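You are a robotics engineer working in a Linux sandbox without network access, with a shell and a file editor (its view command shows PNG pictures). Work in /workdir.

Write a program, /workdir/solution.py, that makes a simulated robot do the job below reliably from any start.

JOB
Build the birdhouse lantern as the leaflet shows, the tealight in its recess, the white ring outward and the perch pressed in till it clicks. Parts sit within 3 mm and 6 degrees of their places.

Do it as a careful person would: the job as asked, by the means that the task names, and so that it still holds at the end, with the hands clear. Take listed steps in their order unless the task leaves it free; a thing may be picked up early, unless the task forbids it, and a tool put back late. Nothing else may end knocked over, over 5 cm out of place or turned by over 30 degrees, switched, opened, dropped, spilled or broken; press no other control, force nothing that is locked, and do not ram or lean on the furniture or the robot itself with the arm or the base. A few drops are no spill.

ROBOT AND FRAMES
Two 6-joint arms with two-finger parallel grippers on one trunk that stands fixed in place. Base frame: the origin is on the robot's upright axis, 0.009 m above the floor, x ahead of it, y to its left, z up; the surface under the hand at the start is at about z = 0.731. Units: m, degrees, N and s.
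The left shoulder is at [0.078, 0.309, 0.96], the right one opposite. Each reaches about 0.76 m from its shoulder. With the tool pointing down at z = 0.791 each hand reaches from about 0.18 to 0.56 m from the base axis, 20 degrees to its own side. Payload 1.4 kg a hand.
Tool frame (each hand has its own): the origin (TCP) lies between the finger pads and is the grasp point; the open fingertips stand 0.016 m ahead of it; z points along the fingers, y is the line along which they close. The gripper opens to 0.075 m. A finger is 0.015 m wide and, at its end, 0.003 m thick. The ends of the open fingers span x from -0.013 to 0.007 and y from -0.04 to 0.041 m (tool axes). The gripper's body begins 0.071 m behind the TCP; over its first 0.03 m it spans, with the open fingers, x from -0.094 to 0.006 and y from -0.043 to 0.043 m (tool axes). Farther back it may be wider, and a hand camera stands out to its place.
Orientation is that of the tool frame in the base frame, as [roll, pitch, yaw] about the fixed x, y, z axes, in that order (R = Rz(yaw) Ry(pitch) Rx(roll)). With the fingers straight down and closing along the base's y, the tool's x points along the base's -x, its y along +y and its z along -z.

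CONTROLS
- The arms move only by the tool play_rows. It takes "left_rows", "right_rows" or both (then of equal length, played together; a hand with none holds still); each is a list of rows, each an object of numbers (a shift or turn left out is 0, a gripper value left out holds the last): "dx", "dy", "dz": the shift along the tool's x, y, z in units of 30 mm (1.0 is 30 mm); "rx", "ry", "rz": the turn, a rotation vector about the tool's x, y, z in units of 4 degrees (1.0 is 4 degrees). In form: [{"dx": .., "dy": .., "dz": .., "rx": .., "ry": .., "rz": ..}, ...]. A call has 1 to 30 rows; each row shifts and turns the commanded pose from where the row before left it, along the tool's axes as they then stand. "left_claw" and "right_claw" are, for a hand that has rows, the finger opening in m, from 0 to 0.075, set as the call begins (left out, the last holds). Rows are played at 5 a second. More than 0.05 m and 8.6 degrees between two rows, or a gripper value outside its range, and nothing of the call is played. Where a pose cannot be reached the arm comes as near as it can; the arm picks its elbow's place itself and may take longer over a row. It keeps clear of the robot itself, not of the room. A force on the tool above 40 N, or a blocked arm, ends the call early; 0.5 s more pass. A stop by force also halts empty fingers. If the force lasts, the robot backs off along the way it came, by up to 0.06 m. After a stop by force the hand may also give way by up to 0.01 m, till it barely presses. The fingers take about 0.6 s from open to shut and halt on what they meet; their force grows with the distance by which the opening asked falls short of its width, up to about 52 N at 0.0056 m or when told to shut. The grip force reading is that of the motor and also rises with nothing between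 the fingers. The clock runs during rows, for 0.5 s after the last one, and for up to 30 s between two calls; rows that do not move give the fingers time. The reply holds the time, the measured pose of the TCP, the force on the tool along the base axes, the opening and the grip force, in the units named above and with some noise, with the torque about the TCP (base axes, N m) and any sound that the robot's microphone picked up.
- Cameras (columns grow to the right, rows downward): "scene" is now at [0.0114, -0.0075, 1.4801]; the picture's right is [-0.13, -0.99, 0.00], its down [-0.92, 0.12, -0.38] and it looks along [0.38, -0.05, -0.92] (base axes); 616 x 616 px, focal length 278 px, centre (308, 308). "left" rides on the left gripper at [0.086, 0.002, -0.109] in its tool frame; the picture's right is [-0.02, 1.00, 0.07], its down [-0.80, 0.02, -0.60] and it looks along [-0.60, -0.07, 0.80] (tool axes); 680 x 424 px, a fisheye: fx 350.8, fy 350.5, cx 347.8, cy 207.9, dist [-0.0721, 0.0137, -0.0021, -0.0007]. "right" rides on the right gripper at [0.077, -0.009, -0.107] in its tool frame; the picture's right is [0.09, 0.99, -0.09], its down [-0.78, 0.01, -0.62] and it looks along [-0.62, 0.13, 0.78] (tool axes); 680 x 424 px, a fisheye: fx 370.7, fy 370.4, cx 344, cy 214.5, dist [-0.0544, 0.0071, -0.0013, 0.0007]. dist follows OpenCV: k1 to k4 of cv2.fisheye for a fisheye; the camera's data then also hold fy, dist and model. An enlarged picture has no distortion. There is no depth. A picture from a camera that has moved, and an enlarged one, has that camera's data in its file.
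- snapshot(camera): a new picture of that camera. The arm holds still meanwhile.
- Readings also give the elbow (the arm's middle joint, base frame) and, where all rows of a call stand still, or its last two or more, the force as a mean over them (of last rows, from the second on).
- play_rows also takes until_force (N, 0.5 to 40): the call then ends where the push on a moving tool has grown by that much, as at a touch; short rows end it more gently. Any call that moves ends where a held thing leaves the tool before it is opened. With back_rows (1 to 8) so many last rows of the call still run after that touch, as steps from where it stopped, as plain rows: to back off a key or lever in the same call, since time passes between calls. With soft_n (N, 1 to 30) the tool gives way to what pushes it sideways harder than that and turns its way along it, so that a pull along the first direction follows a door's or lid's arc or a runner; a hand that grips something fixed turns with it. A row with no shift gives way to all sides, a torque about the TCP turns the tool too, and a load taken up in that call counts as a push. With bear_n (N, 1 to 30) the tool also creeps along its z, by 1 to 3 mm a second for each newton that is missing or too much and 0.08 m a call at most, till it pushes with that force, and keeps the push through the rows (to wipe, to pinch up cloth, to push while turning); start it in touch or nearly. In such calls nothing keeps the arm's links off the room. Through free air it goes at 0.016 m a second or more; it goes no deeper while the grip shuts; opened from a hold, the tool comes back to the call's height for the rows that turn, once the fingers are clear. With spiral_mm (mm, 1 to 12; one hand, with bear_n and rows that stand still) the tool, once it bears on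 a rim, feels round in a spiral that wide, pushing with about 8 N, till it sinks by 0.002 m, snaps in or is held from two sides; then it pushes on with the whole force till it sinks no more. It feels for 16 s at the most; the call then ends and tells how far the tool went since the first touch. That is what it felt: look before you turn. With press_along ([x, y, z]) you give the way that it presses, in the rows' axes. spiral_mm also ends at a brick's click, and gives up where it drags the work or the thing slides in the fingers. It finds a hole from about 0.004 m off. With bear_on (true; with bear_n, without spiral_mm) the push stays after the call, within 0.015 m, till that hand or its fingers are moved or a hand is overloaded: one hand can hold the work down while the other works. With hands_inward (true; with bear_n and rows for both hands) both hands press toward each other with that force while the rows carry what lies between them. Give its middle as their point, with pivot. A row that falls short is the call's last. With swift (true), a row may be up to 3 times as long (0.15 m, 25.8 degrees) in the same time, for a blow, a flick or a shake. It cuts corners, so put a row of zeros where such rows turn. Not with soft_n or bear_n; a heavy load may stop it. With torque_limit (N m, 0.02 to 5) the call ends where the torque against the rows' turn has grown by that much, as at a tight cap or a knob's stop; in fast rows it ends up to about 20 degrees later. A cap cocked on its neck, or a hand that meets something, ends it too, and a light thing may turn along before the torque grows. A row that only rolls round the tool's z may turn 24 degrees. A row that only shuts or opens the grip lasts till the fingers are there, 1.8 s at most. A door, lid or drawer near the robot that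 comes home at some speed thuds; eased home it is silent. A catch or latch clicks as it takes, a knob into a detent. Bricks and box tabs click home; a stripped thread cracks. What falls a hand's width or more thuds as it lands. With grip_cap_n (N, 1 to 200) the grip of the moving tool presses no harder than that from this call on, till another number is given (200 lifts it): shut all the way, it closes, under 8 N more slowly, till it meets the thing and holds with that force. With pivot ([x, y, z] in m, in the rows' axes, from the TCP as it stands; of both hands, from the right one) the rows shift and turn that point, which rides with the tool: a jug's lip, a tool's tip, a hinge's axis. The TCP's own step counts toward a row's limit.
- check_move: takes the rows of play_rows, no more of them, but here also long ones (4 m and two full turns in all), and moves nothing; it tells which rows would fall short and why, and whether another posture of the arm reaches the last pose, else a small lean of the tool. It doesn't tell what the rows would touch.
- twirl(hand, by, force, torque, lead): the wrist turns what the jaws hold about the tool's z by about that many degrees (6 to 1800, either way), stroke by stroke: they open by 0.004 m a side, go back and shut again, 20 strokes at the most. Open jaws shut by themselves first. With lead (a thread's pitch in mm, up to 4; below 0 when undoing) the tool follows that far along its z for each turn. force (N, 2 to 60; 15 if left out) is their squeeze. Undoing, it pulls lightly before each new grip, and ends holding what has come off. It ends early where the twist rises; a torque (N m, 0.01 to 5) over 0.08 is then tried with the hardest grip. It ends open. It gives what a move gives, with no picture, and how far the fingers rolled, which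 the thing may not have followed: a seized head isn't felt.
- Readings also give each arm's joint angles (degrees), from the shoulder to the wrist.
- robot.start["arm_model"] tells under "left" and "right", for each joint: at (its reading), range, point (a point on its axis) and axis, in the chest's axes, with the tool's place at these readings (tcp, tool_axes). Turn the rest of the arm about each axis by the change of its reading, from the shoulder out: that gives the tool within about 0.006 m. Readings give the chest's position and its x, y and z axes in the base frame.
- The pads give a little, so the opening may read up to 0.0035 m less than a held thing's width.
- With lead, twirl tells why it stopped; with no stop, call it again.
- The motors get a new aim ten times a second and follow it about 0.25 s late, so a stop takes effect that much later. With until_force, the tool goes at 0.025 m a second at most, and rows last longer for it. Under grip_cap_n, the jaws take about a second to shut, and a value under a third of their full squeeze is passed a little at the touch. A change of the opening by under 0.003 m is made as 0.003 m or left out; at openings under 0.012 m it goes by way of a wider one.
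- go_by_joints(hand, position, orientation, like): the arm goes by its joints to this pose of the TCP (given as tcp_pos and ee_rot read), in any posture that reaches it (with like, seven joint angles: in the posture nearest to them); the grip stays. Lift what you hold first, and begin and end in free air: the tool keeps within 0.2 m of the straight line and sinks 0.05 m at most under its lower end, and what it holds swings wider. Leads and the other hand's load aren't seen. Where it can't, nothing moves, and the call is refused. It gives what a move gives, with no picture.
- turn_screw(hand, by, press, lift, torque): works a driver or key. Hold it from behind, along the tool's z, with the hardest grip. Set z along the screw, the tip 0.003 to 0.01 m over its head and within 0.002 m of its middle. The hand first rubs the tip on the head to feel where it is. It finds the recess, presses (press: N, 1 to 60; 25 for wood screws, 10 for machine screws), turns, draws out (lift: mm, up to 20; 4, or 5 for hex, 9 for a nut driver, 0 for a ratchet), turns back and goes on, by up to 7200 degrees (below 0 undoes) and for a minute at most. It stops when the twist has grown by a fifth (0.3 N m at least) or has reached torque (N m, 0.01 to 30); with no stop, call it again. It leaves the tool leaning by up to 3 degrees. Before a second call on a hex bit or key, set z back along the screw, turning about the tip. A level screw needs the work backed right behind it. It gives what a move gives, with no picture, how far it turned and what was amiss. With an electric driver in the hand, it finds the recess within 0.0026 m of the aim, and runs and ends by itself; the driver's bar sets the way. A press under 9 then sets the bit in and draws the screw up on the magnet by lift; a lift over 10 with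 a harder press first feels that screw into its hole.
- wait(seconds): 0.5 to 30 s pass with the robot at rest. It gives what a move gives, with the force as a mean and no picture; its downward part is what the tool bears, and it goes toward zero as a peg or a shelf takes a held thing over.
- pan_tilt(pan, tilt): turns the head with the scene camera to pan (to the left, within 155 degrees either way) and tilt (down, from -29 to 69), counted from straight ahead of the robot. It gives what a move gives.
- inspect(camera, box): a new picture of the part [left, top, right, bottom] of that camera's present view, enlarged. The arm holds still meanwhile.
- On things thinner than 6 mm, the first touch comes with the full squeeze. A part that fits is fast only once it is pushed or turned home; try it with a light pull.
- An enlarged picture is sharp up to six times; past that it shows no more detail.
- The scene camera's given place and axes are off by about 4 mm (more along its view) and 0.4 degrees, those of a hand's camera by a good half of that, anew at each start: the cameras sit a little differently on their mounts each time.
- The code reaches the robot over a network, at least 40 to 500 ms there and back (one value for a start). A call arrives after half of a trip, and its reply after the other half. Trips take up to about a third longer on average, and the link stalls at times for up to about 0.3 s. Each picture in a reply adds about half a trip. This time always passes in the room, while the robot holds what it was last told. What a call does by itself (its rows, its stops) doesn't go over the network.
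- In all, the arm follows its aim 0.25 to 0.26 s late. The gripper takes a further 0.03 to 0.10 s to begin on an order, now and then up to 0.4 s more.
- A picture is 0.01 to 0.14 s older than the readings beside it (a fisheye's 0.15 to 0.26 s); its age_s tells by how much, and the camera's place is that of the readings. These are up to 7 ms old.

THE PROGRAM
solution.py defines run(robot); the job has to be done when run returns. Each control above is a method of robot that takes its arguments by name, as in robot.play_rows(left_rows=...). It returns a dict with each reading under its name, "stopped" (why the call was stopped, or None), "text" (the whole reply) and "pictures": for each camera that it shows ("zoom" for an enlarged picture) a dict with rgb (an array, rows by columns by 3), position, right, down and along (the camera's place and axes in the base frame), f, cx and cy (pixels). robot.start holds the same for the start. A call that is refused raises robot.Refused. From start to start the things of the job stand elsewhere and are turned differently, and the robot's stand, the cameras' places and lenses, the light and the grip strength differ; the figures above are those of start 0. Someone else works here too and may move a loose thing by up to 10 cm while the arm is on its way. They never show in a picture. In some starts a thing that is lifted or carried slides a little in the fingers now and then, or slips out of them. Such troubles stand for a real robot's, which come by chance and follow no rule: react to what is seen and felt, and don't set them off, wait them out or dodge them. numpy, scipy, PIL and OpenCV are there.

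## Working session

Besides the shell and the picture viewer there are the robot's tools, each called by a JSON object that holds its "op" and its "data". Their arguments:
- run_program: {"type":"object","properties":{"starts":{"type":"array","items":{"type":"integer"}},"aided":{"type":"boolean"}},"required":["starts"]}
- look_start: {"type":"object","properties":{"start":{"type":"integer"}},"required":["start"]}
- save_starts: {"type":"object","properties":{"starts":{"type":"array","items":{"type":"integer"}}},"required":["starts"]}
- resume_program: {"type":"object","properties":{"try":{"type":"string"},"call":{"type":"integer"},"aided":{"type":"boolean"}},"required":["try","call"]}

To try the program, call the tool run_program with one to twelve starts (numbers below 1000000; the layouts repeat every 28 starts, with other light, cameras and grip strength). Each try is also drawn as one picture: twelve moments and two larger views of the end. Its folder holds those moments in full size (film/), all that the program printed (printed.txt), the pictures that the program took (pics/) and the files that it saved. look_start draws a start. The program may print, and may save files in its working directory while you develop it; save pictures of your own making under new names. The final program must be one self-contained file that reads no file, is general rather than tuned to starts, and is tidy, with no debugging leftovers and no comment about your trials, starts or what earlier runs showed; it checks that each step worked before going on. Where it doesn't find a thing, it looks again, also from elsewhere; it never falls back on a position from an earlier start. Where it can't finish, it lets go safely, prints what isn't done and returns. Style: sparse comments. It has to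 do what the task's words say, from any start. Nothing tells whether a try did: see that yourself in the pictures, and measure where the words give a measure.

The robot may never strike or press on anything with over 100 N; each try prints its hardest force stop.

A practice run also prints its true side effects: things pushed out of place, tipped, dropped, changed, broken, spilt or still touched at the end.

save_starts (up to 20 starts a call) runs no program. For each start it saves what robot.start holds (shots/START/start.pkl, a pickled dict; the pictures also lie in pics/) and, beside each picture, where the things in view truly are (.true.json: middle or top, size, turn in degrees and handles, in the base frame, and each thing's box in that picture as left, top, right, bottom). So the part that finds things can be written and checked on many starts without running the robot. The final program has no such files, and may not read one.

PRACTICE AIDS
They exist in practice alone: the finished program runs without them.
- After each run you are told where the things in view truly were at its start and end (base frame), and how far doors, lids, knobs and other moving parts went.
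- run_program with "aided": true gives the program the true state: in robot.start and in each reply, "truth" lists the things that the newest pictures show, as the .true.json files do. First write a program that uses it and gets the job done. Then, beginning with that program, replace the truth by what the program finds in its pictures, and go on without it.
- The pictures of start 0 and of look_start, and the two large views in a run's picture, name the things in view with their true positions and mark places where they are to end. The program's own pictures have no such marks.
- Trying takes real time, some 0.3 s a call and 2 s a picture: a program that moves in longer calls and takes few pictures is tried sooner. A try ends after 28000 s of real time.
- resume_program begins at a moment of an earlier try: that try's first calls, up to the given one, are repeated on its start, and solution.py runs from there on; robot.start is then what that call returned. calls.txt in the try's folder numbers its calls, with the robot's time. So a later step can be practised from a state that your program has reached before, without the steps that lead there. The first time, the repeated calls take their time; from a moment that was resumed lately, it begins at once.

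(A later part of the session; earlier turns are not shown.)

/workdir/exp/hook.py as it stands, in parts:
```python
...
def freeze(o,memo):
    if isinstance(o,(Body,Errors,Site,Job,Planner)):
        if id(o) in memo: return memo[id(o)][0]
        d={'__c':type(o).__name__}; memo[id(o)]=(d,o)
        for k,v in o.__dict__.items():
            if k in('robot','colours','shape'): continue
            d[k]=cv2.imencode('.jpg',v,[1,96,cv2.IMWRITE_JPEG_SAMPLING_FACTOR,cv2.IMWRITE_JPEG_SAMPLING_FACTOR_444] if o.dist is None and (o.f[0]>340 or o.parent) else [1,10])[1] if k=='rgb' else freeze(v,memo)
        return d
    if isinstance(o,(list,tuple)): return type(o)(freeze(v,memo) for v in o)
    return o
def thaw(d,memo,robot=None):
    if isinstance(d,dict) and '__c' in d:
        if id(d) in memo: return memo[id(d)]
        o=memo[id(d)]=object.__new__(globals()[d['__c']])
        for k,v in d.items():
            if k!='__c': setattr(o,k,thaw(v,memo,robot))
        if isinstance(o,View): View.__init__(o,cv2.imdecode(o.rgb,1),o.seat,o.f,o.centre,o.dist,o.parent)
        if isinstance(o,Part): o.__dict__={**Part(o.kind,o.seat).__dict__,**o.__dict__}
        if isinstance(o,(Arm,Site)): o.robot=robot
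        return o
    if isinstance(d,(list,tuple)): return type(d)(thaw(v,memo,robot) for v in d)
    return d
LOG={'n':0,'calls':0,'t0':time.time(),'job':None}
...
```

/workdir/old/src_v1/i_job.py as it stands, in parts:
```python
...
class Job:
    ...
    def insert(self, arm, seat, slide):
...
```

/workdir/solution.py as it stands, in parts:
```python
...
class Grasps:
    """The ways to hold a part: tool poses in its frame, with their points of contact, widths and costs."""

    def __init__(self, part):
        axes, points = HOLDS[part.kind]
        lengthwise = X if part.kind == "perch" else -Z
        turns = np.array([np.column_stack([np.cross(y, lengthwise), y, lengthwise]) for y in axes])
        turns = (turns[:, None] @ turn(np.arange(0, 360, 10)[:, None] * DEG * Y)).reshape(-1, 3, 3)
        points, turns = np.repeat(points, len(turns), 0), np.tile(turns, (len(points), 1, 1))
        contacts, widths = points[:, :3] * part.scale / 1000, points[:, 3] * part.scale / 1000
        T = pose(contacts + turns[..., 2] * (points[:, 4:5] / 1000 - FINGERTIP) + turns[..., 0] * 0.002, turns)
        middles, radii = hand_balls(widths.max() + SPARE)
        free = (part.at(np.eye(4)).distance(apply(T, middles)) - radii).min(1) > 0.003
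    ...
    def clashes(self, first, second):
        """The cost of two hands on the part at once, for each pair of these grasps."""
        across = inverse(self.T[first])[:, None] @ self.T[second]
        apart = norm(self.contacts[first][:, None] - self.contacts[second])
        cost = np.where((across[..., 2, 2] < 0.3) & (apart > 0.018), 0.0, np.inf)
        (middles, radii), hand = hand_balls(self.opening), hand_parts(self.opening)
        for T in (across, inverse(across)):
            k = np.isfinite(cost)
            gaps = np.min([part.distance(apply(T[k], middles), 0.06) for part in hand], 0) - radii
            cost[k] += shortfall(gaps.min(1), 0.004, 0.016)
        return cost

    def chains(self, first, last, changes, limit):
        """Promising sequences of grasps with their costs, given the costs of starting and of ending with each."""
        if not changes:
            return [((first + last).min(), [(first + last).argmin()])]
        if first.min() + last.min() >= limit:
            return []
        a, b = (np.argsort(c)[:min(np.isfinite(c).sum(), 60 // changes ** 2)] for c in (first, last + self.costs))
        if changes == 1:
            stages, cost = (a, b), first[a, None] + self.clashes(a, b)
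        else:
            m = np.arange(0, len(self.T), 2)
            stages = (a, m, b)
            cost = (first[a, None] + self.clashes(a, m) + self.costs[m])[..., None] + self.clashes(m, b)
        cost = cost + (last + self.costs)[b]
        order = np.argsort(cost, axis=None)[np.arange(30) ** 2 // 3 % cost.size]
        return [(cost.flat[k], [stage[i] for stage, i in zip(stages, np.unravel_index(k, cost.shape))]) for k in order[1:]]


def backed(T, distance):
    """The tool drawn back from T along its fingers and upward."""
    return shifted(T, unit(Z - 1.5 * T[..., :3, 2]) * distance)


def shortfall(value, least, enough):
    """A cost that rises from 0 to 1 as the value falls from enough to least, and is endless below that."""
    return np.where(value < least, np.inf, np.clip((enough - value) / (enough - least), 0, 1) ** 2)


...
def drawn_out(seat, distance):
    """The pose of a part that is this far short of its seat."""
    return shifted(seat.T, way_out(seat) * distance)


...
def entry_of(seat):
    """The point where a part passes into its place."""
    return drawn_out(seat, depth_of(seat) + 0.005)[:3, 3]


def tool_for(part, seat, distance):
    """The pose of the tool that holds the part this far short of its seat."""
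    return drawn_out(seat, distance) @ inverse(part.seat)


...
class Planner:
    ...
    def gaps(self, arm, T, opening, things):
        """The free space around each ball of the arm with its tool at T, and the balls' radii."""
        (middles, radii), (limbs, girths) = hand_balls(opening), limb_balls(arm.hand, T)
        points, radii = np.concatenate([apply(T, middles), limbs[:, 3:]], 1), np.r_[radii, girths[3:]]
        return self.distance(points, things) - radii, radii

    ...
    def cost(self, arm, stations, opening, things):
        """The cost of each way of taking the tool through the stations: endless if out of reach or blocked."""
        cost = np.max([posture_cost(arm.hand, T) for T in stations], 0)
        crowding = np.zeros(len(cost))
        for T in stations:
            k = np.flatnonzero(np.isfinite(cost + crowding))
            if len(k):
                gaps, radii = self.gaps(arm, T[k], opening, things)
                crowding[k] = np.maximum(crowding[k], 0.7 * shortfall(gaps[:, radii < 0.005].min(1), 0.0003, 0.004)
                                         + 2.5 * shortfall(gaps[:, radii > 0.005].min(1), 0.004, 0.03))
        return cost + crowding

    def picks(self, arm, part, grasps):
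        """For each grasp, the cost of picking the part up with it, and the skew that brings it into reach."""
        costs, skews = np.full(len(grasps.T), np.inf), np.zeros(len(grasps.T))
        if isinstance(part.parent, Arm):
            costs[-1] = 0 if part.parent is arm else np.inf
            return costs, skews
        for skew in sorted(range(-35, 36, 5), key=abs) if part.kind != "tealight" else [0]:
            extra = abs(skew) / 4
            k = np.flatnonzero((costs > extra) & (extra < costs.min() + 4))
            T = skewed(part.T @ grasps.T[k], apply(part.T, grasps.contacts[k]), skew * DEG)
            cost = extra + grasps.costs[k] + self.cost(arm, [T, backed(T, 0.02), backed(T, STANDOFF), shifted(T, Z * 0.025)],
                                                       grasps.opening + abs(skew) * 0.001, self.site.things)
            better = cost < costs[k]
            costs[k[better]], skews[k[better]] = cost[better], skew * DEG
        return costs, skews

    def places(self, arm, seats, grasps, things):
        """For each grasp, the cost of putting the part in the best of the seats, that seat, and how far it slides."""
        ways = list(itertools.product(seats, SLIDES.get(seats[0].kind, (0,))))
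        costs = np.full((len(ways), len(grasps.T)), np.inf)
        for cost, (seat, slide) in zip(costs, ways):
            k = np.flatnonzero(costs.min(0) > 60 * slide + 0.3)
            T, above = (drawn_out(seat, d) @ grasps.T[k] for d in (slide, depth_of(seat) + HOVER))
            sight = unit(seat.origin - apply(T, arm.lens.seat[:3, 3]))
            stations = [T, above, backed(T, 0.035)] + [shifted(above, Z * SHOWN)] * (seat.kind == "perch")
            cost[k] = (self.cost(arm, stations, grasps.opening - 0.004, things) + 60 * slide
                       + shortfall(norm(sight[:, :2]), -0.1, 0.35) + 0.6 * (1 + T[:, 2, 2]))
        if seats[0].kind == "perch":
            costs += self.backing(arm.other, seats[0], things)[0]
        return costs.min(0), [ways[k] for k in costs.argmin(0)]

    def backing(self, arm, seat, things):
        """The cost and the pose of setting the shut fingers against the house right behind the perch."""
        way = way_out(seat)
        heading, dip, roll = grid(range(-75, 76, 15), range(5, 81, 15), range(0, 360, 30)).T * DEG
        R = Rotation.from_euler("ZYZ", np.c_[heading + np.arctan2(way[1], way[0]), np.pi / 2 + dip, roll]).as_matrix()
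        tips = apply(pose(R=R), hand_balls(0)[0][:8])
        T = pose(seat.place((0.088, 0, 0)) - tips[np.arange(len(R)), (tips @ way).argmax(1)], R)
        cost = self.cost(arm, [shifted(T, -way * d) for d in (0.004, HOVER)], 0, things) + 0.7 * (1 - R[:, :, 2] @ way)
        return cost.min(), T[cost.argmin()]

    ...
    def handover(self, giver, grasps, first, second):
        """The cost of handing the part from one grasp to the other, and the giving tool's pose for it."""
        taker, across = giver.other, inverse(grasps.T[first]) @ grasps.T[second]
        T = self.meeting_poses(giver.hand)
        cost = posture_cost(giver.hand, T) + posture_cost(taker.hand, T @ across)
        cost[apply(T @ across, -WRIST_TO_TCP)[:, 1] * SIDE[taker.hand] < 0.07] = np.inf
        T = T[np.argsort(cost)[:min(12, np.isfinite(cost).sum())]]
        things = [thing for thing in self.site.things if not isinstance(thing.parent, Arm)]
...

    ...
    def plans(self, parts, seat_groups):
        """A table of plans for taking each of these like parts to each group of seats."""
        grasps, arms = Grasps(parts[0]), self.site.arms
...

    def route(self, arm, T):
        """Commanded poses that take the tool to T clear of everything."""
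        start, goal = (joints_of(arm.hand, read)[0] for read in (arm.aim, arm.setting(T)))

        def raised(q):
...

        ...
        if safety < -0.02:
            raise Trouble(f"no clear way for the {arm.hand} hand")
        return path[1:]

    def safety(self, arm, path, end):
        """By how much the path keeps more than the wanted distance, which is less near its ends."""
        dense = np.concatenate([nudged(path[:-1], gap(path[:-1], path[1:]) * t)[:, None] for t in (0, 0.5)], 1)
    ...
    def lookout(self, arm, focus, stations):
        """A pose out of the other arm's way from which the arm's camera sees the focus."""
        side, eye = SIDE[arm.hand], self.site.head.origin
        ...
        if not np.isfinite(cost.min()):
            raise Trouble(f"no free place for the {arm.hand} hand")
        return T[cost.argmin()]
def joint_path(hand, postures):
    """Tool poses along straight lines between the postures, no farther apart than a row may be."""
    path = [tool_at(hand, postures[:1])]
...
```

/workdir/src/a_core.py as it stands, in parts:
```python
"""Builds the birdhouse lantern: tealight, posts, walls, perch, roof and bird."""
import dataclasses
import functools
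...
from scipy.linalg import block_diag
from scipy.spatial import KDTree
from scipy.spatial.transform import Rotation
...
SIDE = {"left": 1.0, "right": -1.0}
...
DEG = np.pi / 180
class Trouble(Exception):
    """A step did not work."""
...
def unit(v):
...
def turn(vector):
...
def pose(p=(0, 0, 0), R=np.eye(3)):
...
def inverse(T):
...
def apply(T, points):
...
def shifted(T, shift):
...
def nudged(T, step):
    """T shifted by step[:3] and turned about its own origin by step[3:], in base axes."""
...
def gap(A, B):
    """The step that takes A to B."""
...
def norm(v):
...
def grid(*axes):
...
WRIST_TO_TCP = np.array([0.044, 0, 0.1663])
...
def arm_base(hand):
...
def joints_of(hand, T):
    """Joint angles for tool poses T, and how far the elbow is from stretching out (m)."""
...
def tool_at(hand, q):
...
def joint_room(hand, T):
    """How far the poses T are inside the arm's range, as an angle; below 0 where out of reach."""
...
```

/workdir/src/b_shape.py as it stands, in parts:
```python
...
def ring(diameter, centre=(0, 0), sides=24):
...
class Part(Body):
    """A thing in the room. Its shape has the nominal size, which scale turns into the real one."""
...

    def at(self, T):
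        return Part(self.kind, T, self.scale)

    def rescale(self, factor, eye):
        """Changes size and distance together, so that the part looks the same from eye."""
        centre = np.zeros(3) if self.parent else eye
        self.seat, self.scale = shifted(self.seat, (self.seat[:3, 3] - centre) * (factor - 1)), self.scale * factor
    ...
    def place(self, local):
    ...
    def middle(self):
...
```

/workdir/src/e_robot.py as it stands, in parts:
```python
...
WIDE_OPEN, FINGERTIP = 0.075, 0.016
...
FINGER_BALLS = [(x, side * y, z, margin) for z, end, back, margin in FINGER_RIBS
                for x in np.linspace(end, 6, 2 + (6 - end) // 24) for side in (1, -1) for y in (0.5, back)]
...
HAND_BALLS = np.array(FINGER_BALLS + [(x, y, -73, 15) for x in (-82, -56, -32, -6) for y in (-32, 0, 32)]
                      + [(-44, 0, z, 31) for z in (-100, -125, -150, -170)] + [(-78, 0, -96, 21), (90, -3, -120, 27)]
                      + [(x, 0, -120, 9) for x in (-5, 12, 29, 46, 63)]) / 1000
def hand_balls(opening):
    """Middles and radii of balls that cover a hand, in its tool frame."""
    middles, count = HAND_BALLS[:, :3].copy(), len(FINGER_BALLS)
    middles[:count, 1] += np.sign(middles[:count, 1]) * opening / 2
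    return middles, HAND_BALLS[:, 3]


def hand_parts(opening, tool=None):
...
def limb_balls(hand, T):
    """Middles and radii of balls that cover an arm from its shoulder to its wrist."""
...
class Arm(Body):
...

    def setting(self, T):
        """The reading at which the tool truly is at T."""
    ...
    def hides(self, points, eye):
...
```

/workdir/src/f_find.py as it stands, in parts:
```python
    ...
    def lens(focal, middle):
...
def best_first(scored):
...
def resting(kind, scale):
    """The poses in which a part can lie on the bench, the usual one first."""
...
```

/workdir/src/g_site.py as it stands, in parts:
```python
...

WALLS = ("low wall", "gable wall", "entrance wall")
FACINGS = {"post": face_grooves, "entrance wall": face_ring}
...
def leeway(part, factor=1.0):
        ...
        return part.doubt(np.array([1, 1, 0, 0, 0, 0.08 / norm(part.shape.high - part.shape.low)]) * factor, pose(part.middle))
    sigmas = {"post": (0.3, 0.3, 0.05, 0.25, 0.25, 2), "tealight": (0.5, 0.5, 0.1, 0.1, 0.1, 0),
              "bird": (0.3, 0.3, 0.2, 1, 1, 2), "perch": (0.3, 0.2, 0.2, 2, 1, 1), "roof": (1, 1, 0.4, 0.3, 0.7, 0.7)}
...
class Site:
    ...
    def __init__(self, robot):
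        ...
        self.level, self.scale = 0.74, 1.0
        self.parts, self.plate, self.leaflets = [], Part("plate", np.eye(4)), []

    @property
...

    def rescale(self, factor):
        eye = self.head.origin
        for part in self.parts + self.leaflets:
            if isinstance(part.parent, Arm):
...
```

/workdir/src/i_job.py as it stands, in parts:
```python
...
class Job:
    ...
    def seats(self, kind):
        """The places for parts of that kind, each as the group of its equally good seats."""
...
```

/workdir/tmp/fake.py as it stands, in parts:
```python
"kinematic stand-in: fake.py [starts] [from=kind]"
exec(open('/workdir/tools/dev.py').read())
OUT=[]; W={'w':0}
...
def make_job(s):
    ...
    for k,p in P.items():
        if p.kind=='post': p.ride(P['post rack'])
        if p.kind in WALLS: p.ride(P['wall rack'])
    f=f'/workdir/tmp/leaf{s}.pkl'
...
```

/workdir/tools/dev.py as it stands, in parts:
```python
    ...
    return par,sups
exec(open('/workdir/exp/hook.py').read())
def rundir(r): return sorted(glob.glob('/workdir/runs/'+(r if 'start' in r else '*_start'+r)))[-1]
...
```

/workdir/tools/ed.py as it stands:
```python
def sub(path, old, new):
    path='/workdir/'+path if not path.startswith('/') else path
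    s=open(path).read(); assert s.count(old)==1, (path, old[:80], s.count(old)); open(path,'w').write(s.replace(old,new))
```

```bash
cd /workdir && cat > src/h_plan.py <<'EOF'


# ---------------------------------------------------------------- grasps

def around(a, b, step):
    return [a * np.cos(t) + b * np.sin(t) for t in np.arange(0, 360, step) * DEG]


def mirrored(*holds):
    return [(side * x, *rest) for x, *rest in holds for side in ((1, -1) if x else (1,))]


# closing axes, and for each point of contact: x, z, width, how far the fingertips pass it (mm), and a cost
GABLE_FACES = ((Y, -Y), mirrored((0, 106, 4, 10, 0), (0, 12, 4, 10, 0.5), (16, 98, 4, 9, 0.3), (31, 91, 4, 9, 0.8),
                                 (32, 60, 4, 9, 0.5), (32, 20, 4, 9, 0.7)))
HOLDS = {
    "tealight": [(around(X, Y, 15), [(0, 12, 38, 5, 0), (0, 15, 38, 5, 0.4)])],
    "post": [(around(X, Y, 90), [(0, 70, 20, 10, 0), (0, 56, 20, 6, 0.2), (0, 38, 20, 6, 0.5), (0, 12, 20, 6, 0.5)])],
    "low wall": [((Y, -Y), mirrored((0, 70, 4, 9, 0), (0, 11, 4, 10, 0.5), (14, 72, 4, 8, 0.3), (25, 72, 4, 8, 0.8),
                                    (26, 40, 4, 8, 0.5), (25, 12, 4, 8, 0.7))),
                 ((X, -X), mirrored((25.6, 52, 21, 1, 1)))],
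    "gable wall": [GABLE_FACES, ((X, -X), mirrored((29.5, 72, 29, 1, 1)))],
    "entrance wall": [GABLE_FACES, ((X, -X), mirrored((28.6, 72, 31, 1, 1)))],
    "perch": [(around(Y, Z, 60), [(-32, 0, 15, 4.5, 0.3), (-32, 0, 15, 2.5, 1)])],
    "roof": [((X, -X), [(0, 69, 16, 8, 0)])],
    "bird": [((Y, -Y), [(3, 29, 13, 8, 0), (11, 40, 13, 7, 0.5), (-19, 29, 13, 7, 0.8)]),
             (unit([(0.35, 0, 1), (-0.35, 0, -1)]), [(-14, 26, 16, 4.5, 1)])],
}
SPARE, STANDOFF, HOVER, SHOWN, LIFT = 0.016, 0.045, 0.022, 0.1, 0.025
# how deep each part goes into its place (mm), and how far it may slide home by itself (m)
DEPTHS = {"tealight": 5.5, "post": 11, "perch": 7, "roof": 14, "bird": 11} | dict.fromkeys(WALLS, 80)
SLIDES = {"tealight": (0, 0.003)} | dict.fromkeys(WALLS, (0, 0.01, 0.02, 0.03))


class Grasps:
    """The ways to hold a part: tool poses in its frame, with their points of contact, widths and costs.

    The last one is the present grasp of a part that is held. Those like the flops, which failed, are shunned.
    """

    def __init__(self, part, flops=()):
        turns, points = zip(*((np.column_stack([np.cross(y, z), y, z]), point) for axes, points in HOLDS[part.kind]
                              for y in axes for z in [np.eye(3)[abs(y).argmin()]] for point in points))
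        turns = (np.array(turns)[:, None] @ turn(np.arange(0, 360, 10)[:, None] * DEG * Y)).reshape(-1, 3, 3)
        x, z, widths, reach, costs = np.repeat(points, 36, 0).T
        contacts, widths = np.c_[x, 0 * x, z] * part.scale / 1000, widths * part.scale / 1000
        T = pose(contacts + turns[..., 2] * (reach[:, None] / 1000 - FINGERTIP) + turns[..., 0] * 0.002, turns)
        middles, radii = hand_balls(widths + SPARE)
        k = np.flatnonzero((part.at(np.eye(4)).distance(apply(T, middles)) - radii).min(1) > 0.003)
        k = np.r_[k, k[-1]]
        self.T, self.contacts, self.widths, self.costs = T[k], contacts[k], widths[k], costs[k]
        if isinstance(part.parent, Arm):
            self.T[-1], self.widths[-1] = inverse(part.seat), part.parent.opening + 0.001
            self.contacts[-1] = apply(self.T[-1], Z * 0.008)
        self.openings, self.shunned = self.widths + SPARE, np.zeros(len(k))
        for flop in flops:
            self.shunned += 1.5 * np.exp(-norm(gap(self.T, flop) / np.repeat([0.012, 25 * DEG], 3)) ** 2)

    def clashes(self, first, second):
        """The cost of two hands on the part at once, for each pair of these grasps."""
        i, j = np.meshgrid(first, second, indexing="ij")
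        across = inverse(self.T[first])[:, None] @ self.T[second]
        cost = np.where((across[..., 2, 2] < 0.3) & (norm(self.contacts[i] - self.contacts[j]) > 0.018), 0.0, np.inf)
        for T, own, other in ((across, i, j), (inverse(across), j, i)):
            k = np.isfinite(cost)
            middles, radii = hand_balls(self.openings[other[k]])
            points, half = apply(T[k], middles), self.openings[own[k], None, None] * Y / 2
            gaps = [part.distance(points - side * half, 0.06) for part, side in zip(hand_parts(0), (1, -1, 0))]
            cost[k] += shortfall((np.min(gaps, 0) - radii).min(1), 0.004, 0.016)
        return cost

    def chains(self, first, last, changes, limit):
        """Promising sequences of grasps with their costs, given the costs of starting and of ending with each."""
        if not changes:
            return [((first + last).min(), [(first + last).argmin()])]
        if first.min() + last.min() >= limit:
            return []
        a, b = (cheapest(costs, 60 // changes ** 2) for costs in (first, last + self.costs))
        if changes == 1:
            stages, cost = (a, b), first[a, None] + self.clashes(a, b)
        else:
            m = np.arange(0, len(self.T) - 1, 2)
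            stages, between = (a, m, b), (self.costs + self.shunned)[m]
            cost = (first[a, None] + self.clashes(a, m) + between)[..., None] + self.clashes(m, b)
        cost = cost + (last + self.costs)[b]
        order = np.argsort(cost, axis=None)[np.arange(1, 30) ** 2 // 3 % cost.size]
        return [(cost.flat[k], [stage[i] for stage, i in zip(stages, np.unravel_index(k, cost.shape))]) for k in order]


def cheapest(costs, count):
    return np.argsort(costs)[:min(np.isfinite(costs).sum(), count)]


def backed(T, distance):
    """The tool drawn back from T along its fingers and upward."""
    return shifted(T, unit(Z - 1.5 * T[..., :3, 2]) * distance)


def approach(T):
    """The stations of a tool that picks something up at T, or sets it down there."""
    return [T, backed(T, 0.02), backed(T, STANDOFF), shifted(T, Z * LIFT)]


def shortfall(value, least, enough):
    """A cost that rises from 0 to 1 as the value falls from enough to least, and is endless below that."""
    return np.where(value < least, np.inf, np.clip((enough - value) / (enough - least), 0, 1) ** 2)


def posture_cost(hand, T):
    room = joint_room(hand, T)
    return 1.5 * shortfall(room, 3 * DEG, 20 * DEG) + 3 * shortfall(room, 3 * DEG, 10 * DEG)


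def way_out(seat):
    return -seat.T[:3, 0] if seat.kind == "perch" else Z


def drawn_out(seat, distance):
    """The pose of a part that is this far short of its seat."""
    return shifted(seat.T, way_out(seat) * distance)


def depth_of(part):
    return DEPTHS[part.kind] * part.scale / 1000


def entry_of(seat):
    """The point where a part passes into its place."""
    return drawn_out(seat, depth_of(seat) + 0.005)[:3, 3]


def tool_for(part, seat, distance):
    """The pose of the tool that holds the part this far short of its seat."""
    return drawn_out(seat, distance) @ inverse(part.seat)


def skewed(T, centre, angle):
    return pose(centre, turn(Z * angle)) @ shifted(T, -centre)


def attitudes(heading, dip, roll):
    return Rotation.from_euler("ZYZ", np.c_[heading, 90 + dip, roll], degrees=True).as_matrix()


# ---------------------------------------------------------------- plans and routes

HANDOVER_COST, RELAY_COST, DRAG_COST = 3.5, 2.5, 2.5
RELAYED = ("tealight", "perch", "roof")
RACK_LEASH = 0.038
PRESS_POINTS = {"tealight": np.c_[ring(22, sides=8), np.full(8, 18.6)],
                "post rack": grid(range(-90, 91, 45), (-42, 0, 42), [16]),
                "wall rack": grid(range(-96, 97, 48), (-45, 0, 45), [19])}


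@dataclasses.dataclass
class Plan:
    """How a part gets to a seat: the arm that picks it up, the grasps in turn, and where it changes hands."""

    cost: float
    part: Part
    grasps: Grasps = None
    arm: Arm = None
    holds: tuple = ()
    meetings: tuple = ()
    skew: float = 0.0
    seat: Part = None
    slide: float = 0.0


class Planner:
    def __init__(self, site):
        self.site, self.flops = site, []

    def gaps(self, arm, T, opening, things):
        """The free space around each ball of the arm with its tool at T, and the balls' radii."""
        (middles, radii), (limbs, girths) = hand_balls(opening), limb_balls(arm.hand, T)
        points, radii = np.concatenate([apply(T, middles), limbs[:, 3:]], 1), np.r_[radii, girths[3:]]
        return self.distance(points, things) - radii, radii

    def distance(self, points, things):
        found = points[..., 2] - self.site.level
        for thing in things:
            found = np.minimum(found, thing.distance(points))
        return found

    def cost(self, arm, stations, opening, things):
        """The cost of each way of taking the tool through the stations: endless if out of reach or blocked."""
        cost = np.max([posture_cost(arm.hand, T) for T in stations], 0)
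        crowding, opening = np.zeros(len(cost)), np.broadcast_to(opening, len(cost))
        for T in stations:
            k = np.flatnonzero(np.isfinite(cost + crowding))
            if len(k):
                gaps, radii = self.gaps(arm, T[k], opening[k], things)
                crowding[k] = np.maximum(crowding[k], 0.7 * shortfall(gaps[:, radii < 0.005].min(1), 0.0003, 0.004)
                                         + 2.5 * shortfall(gaps[:, radii > 0.005].min(1), 0.004, 0.03))
        return cost + crowding

    def picks(self, arm, part, grasps):
        """For each grasp, the cost of picking the part up with it, and the skew that brings it into reach."""
        costs, skews = np.full(len(grasps.T), np.inf), np.zeros(len(grasps.T))
        if isinstance(part.parent, Arm):
            costs[-1] = 0 if part.parent is arm else np.inf
            return costs, skews
        most, rate = {"tealight": (0, 0), "bird": (20, 0.6), "post": (15, 0.3)}.get(part.kind, (30, 0.25))
        for skew in sorted(range(-most, most + 1, 5), key=abs):
            extra = abs(skew) * rate
            k = np.flatnonzero((costs > extra) & (extra < costs.min() + 4))
            T = skewed(part.T @ grasps.T[k], apply(part.T, grasps.contacts[k]), skew * DEG)
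            cost = extra + self.cost(arm, approach(T), grasps.openings[k] + abs(skew) * 0.001, self.site.things)
            better = cost < costs[k]
            costs[k[better]], skews[k[better]] = cost[better], skew * DEG
        return costs + grasps.costs + grasps.shunned, skews

    def places(self, arm, seats, grasps, things):
        """For each grasp, the cost of putting the part in the best of the seats, that seat, and how far it slides."""
        ways, perch = list(itertools.product(seats, SLIDES.get(seats[0].kind, (0,)))), seats[0].kind == "perch"
        costs = np.full((len(ways), len(grasps.T)), np.inf)
        for cost, (seat, slide) in zip(costs, ways):
            k = np.flatnonzero(costs.min(0) > 60 * slide + 0.3)
            T, above = (drawn_out(seat, d) @ grasps.T[k] for d in (slide, depth_of(seat) + HOVER))
            sight = unit(apply(T, arm.lens.seat[:3, 3]) - seat.origin)
            stations = [T, above, backed(T, 0.035)] + [shifted(above, Z * SHOWN)] * perch
            cost[k] = (self.cost(arm, stations, grasps.openings[k] - 0.004, things) + 60 * slide + 0.6 * (1 + T[:, 2, 2])
                       + (1.5 * (sight @ way_out(seat) < 0.3) if perch else shortfall(norm(sight[:, :2]), -0.1, 0.35)))
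        if perch and np.isfinite(costs.min()):
            way, k = np.unravel_index(costs.argmin(), costs.shape)
            costs += self.backing(arm.other, seats[0], [*things, arm.at(ways[way][0].T @ grasps.T[k])])[0]
        return costs.min(0) + grasps.shunned, [ways[k] for k in costs.argmin(0)]

    def touches(self, arm, points, way, things):
        """Poses that set the shut fingertips on one of the points to push that way, with their costs."""
        R = attitudes(*grid(range(0, 360, 15), range(5, 81, 15), range(0, 360, 30)).T)
        R = R[R[:, :, 2] @ way > 0.1]
        tips = apply(pose(R=R), hand_balls(0)[0][:8])
        T = pose(points[:, None] - tips[np.arange(len(R)), (tips @ way).argmax(1)], R).reshape(-1, 4, 4)
        stations = [shifted(T, -way * d) for d in (0.004, HOVER)]
        return self.cost(arm, stations, 0, things) + 0.7 * (1 - T[:, :3, 2] @ way), T

    def backing(self, arm, seat, things):
        """The cost and the pose of setting the shut fingers against the house right behind the perch."""
        costs, T = self.touches(arm, seat.place([(0.088, 0, 0)]), way_out(seat), things)
        return costs.min(), T[costs.argmin()]

    def handover(self, giver, grasps, first, second):
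        """The cost of handing the part from one grasp to the other, and the giving tool's pose for it."""
        taker, across = giver.other, inverse(grasps.T[first]) @ grasps.T[second]
        T = meeting_poses(giver.hand)
        cost = posture_cost(giver.hand, T) + posture_cost(taker.hand, T @ across)
        cost[apply(T @ across, -WRIST_TO_TCP)[:, 1] * SIDE[taker.hand] < 0.07] = np.inf
        T = T[cheapest(cost, 12)]
        things = [thing for thing in self.site.things if not isinstance(thing.parent, Arm)]
        cost = sum(self.cost(arm, [tool, tool @ pose(-Z * STANDOFF)], grasps.openings[k], things)
                   for arm, tool, k in ((giver, T, first), (taker, T @ across, second)))
        return (cost.min(), T[cost.argmin()]) if len(T) else (np.inf, None)

    def relay(self, part, grasps, picks, places):
        """The plan to set the part down where it can best be taken anew, with the cost of its whole way."""
        things, rest = [t for t in self.site.things if t is not part], resting(part.kind, part.scale)[0]
        x, y, yaw = grid(np.arange(0.26, 0.57, 0.05), np.arange(-0.4, 0.41, 0.05), np.arange(0, 360, 30) * DEG).T
        spots = pose(np.c_[x, y, 0 * x + self.site.level], turn(yaw[:, None] * Z)) @ rest
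        points = apply(spots, part.shape.points[::3] * part.scale)
        free = np.min([thing.distance(points).min(1) for thing in things], 0) > 0.012
        spots = spots[free & self.site.on_bench(points).all(1)]
        middles, radii = hand_balls(grasps.openings)
        blocked = np.where((apply(rest @ grasps.T, middles)[..., 2] - radii).min(1) < 0, np.inf, 0)

        def visits(ways):
            """For each spot, the cheapest of these grasps there: its cost, its arm and its number."""
            options = [(costs[k], arm, k) for arm, costs in ways.items() for k in cheapest(costs + blocked, 5)]
            table = np.array([np.full(len(spots), np.inf)] + [
                cost + self.cost(arm, approach(spots @ grasps.T[k])[::2], grasps.openings[k], things)
                for cost, arm, k in options])
            return table.min(0), [([None] + options)[i] for i in table.argmin(0)]

        down, choices = visits({arm: costs for arm, (costs, _) in picks.items()})
        total = RELAY_COST + down + visits({arm: costs + grasps.costs for arm, (costs, _) in places.items()})[0]
        if not np.isfinite(total).any():
            return Plan(np.inf, part)
        _, arm, k = choices[total.argmin()]
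        return Plan(total.min(), part, grasps, arm, [k], (), picks[arm][1][k], part.at(spots[total.argmin()]))

    def plan(self, part, grasps, picks, places):
        """The cheapest way to the seat: straight there, by way of the bench, or changing hands once or twice."""
        best = Plan(np.inf, part)
        for changes, arm in itertools.product(range(1 if part.kind in RELAYED else 3), self.site.arms):
            (first, skews), (last, ways) = picks[arm], places[arm.other if changes == 1 else arm]
            for cost, holds in grasps.chains(first + HANDOVER_COST * changes, last, changes, best.cost):
                if cost >= best.cost - 0.2:
                    break
                pairs = zip((arm, arm.other), holds, holds[1:])
                meetings = [self.handover(giver, grasps, a, b) for giver, a, b in pairs]
                cost += sum(extra for extra, _ in meetings)
                if cost < best.cost:
                    best = Plan(cost, part, grasps, arm, holds, [T for _, T in meetings], skews[holds[0]], *ways[holds[-1]])
        least = sum(min(costs.min() for costs, _ in ways.values()) for ways in (picks, places))
        if part.kind in RELAYED and best.cost > least + RELAY_COST:
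            best = min(best, self.relay(part, grasps, picks, places), key=lambda plan: plan.cost)
        return best

    def plans(self, parts, seat_groups):
        """A table of plans for taking each of these like parts to each group of seats."""
        grasps, arms = Grasps(parts[0], self.flops), self.site.arms
        things = [thing for thing in self.site.things if [thing] != parts]
        picks = [{arm: self.picks(arm, part, grasps) for arm in arms} for part in parts]
        places = [{arm: self.places(arm, seats, grasps, things) for arm in arms} for seats in seat_groups]
        return [[self.plan(part, grasps, pick, place) for place in places] for part, pick in zip(parts, picks)]

    def shifts(self, root):
        """The shifts by which a thing can slide over the bench. A rack stays near its first place."""
        ways = np.array(around(X, Y, 30))
        if root.kind.endswith("rack"):
            shifts = (self.site.first_places[root].origin - root.origin) * (1, 1, 0) + RACK_LEASH * ways
        else:
            shifts = np.r_[0.04 * ways[::2], 0.08 * ways[1::2]]
        points = root.place(root.shape.points)[:, None] + shifts * np.linspace(0, 1, 4)[:, None, None, None]
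        gaps = np.min([t.distance(points) for t in self.site.things if root not in t.chain], (0, 2))
        return shifts[(gaps.min(0) >= np.minimum(gaps[0], 0.002)) & self.site.on_bench(root.middle + shifts)]

    def drag(self, root, shift):
        """The cost of sliding a thing by a fingertip on its top, with the arm and its pose at the beginning."""
        height = root.place(root.shape.points)[:, 2].max() - root.middle[2]
        points = root.place(PRESS_POINTS[root.kind] / 1000) if root.kind in PRESS_POINTS else root.middle + [Z * height]
        if root.kind == "tealight":
            points = points[(points - root.middle) @ unit(shift) < 0.002]
        options, home = [], root.seat
        for arm in self.site.arms:
            costs, T = self.touches(arm, points, -Z, self.site.things)
            k = cheapest(costs, 200)
            root.seat = shifted(home, shift)
            costs = costs[k] + self.cost(arm, [shifted(T[k], shift + Z * 0.004)], 0, self.site.things) / 2
            root.seat = home
            options += zip(costs, [arm] * len(k), T[k])
        return min(options, key=lambda option: option[0], default=(np.inf, None, None))

    def route(self, arm, T):
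        """Commanded poses that take the tool to T clear of everything."""
        start, goal = (joints_of(arm.hand, read)[0] for read in (arm.aim, arm.setting(T)))
        swing, lift = np.eye(6)[:2] * DEG

        def freed(q):
            """The posture itself, and others with the hand higher, nearer, drawn back or swung out."""
            tool = tool_at(arm.hand, q)
            inward = unit((arm_base(arm.hand) - tool[:3, 3]) * (1, 1, 0))
            poses = shifted(tool, np.array([Z * 0.05, Z * 0.11, Z * 0.06 + inward * 0.08, Z * 0.14 + inward * 0.14,
                                            -0.08 * tool[:3, 2]]))
            return [q, *joints_of(arm.hand, poses[joint_room(arm.hand, poses) > 0])[0], q - 15 * lift, q - 35 * lift,
                    q + (25 * SIDE[arm.hand] - 0.3 * q[0] / DEG) * swing]

        ways = [np.array([start, a, b, goal]) for a, b in itertools.product(freed(start), freed(goal))]
        ways += [np.array([start, a, (a + b) / 2 - 30 * lift, b, goal]) for _, a, b, _ in ways]
        ways.sort(key=lambda way: norm(np.diff(way, axis=0) * (1, 1, 1, 0.5, 0.5, 0.2)).sum())
        trials = []
        for way in ways:
            path = joint_path(arm.hand, way)
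            trials.append((self.safety(arm, path, T), path))
            if trials[-1][0] > 0:
                break
        safety, path = best_first(trials)[0]
        if safety < -0.02:
            raise Trouble(f"no clear way for the {arm.hand} hand")
        return path[1:]

    def safety(self, arm, path, end):
        """By how much the path keeps more than the wanted distance, which is less near its ends."""
        dense = np.concatenate([nudged(path[:-1], gap(path[:-1], path[1:]) * t)[:, None] for t in (0, 0.5)], 1)
        dense = np.concatenate([dense.reshape(-1, 4, 4), path[-1:]])
        T = nudged(dense, np.linspace(gap(path[0], arm.T), gap(path[-1], end), len(dense)))
        things = [thing for thing in self.site.things if thing is not arm.load] + [arm.other]
        gaps = self.gaps(arm, T, arm.opening, things)[0].min(1)
        if arm.load:
            points = apply(T @ arm.load.seat, arm.load.shape.points * arm.load.scale)
            gaps = np.minimum(gaps, self.distance(points, things).min(1))
        travelled = np.r_[0, np.cumsum(norm(gap(T[:-1], T[1:]) * np.repeat([1, 0.06], 3)))]
        first, last = np.minimum(gaps, 0.7 * gaps)[[0, -1]]
        wanted = np.minimum(first + 0.15 * travelled, last + 0.15 * (travelled[-1] - travelled))
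        wanted = np.minimum(wanted - 0.003, 0.03)
        return (gaps - wanted).min() - 0.02 * (gaps < np.minimum(wanted, 0.003)).any()

    def lookout(self, arm, focus, stations):
        """A pose out of the other arm's way from which the arm's camera sees the focus."""
        side, eye = SIDE[arm.hand], self.site.head.origin
        swing, out, up, veer, roll = grid(np.arange(0, 81, 16) * DEG * side, (0.17, 0.24, 0.32), (-0.04, 0.02, 0.09),
                                          (-0.5, 0, 0.5), np.arange(0, 360, 30) * DEG).T
        points = arm_base(arm.hand) + np.c_[out * np.cos(swing), out * np.sin(swing), up]
        z = unit(focus - points)
        y = unit(np.cross(Z, z))
        R = np.stack([np.cross(y, z), y, z], -1) @ turn(roll[:, None] * Z) @ turn(veer[:, None] * X + 0.35 * Y)
        T = np.concatenate([[arm.T], pose(points, R)])
        cost = posture_cost(arm.hand, T) + 2 * norm(T[:, :3, 3] - focus) + np.r_[-0.4, abs(veer)]
        sight = unit(apply(inverse(T), focus) - arm.lens.seat[:3, 3])
        cost += 5 * ((sight[:, 0] < -0.5) | (sight[:, 0] > -0.12) | (sight[:, 2] < 0.75))
        T, cost = T[np.isfinite(cost)], cost[np.isfinite(cost)]
        lenses = apply(T, arm.lens.seat[:3, 3])
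        cost += np.any([part.hides(focus + 0 * lenses, lenses) for part in self.site.parts], 0)
        middles, radii = hand_balls(WIDE_OPEN)
        few, (limbs, girths) = (radii > 0.005) | (np.arange(len(radii)) % 5 == 0), limb_balls(arm.hand, T)
        points, radii = np.concatenate([apply(T, middles[few]), limbs[:, 4:]], 1), np.r_[radii[few], girths[4:]]
        others = np.concatenate([apply(stations, middles[few]), limb_balls(arm.other.hand, stations)[0][:, 7:]], 1)
        cost += 4 * shortfall((KDTree(others.reshape(-1, 3)).query(points)[0] - radii).min(1), 0.06, 0.16)
        cost += 3 * shortfall((self.distance(points, self.site.things) - radii).min(1), 0.02, 0.045)
        for ray in unit(np.r_[stations[:, :3, 3], [focus]] - eye):
            cost += 0.6 * shortfall((norm(np.cross(points - eye, ray)) - radii).min(1) + 0.05, 0, 0.12)
        if not np.isfinite(cost.min()):
            raise Trouble(f"no free place for the {arm.hand} hand")
        return T[cost.argmin()]


@functools.cache
def meeting_poses(hand):
    """Tool poses at which this hand can offer a part to the other."""
    side = SIDE[hand]
    options = grid((0.32, 0.4), [0], (0.96, 1.03), np.arange(20, 140, 20) * -side, range(-20, 61, 20), range(0, 360, 30))
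    T = pose(options[:, :3], attitudes(*options[:, 3:].T))
    return T[(posture_cost(hand, T) < 0.5) & (apply(T, -WRIST_TO_TCP)[:, 1] * side > 0.07)]


def joint_path(hand, postures):
    """Tool poses along straight lines between the postures, no farther apart than a row may be."""
    path = [tool_at(hand, postures[:1])]
    for a, b in zip(postures, postures[1:]):
        poses = tool_at(hand, np.linspace(a, b, 13))
        steps = gap(poses[:-1], poses[1:]) * 12
        count = int(np.ceil(max(norm(steps[:, :3]).max() / 0.04, norm(steps[:, 3:]).max() / (7.5 * DEG)) - 1e-6))
        if count:
            path.append(tool_at(hand, np.linspace(a, b, count + 1)[1:]))
    return np.concatenate(path + [tool_at(hand, postures[-1:])])
EOF
python3 - <<'EOF'
import sys; sys.path.insert(0,'/workdir/tools')
from ed import sub
e='/workdir/src/e_robot.py'
sub(e,'''    middles, count = HAND_BALLS[:, :3].copy(), len(FINGER_BALLS)
    middles[:count, 1] += np.sign(middles[:count, 1]) * opening / 2
    return middles, HAND_BALLS[:, 3]
''','''    sides = np.sign(HAND_BALLS[:, 1]) * (np.arange(len(HAND_BALLS)) < len(FINGER_BALLS))
    return HAND_BALLS[:, :3] + np.multiply.outer(opening, np.outer(sides, Y / 2)), HAND_BALLS[:, 3]
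''')
sub(e,'''    def setting(self, T):''','''    def at(self, T):
        double = copy.copy(self)
        double.seat = T
        return double

    def setting(self, T):''')
sub('/workdir/src/a_core.py','import dataclasses','import copy\nimport dataclasses')
sub('/workdir/src/a_core.py','import KDTree','import Delaunay, KDTree')
g='/workdir/src/g_site.py'
sub(g,'''        self.parts, self.plate, self.leaflets = [], Part("plate", np.eye(4)), []
''','''        self.parts, self.plate, self.leaflets, self.first_places = [], Part("plate", np.eye(4)), [], {}
''')
sub(g,'''    def rescale(self, factor):
        eye = self.head.origin
        for part in self.parts + self.leaflets:''','''    def on_bench(self, points):
        """Whether the points lie over the stretch of the bench that the kit was spread on."""
        corners = np.concatenate([part.corners for part in self.first_places.values()])
        return Delaunay((corners[:, None, :2] + ring(0.03, sides=4)).reshape(-1, 2)).find_simplex(points[..., :2]) >= 0

    def rescale(self, factor):
        eye = self.head.origin
        for part in (*self.parts, *self.leaflets, *self.first_places.values()):''')
h='/workdir/exp/hook.py'
sub(h,'''    if isinstance(o,(list,tuple)): return type(o)(freeze(v,memo) for v in o)''','''    if isinstance(o,(list,tuple)): return type(o)(freeze(v,memo) for v in o)
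    if isinstance(o,dict): return {'__d':freeze(list(o.items()),memo)}''')
sub(h,'''    if isinstance(d,(list,tuple)): return type(d)(thaw(v,memo,robot) for v in d)''','''    if isinstance(d,(list,tuple)): return type(d)(thaw(v,memo,robot) for v in d)
    if isinstance(d,dict): return dict(thaw(d['__d'],memo,robot))''')
EOF
```

```text
(no output)
```

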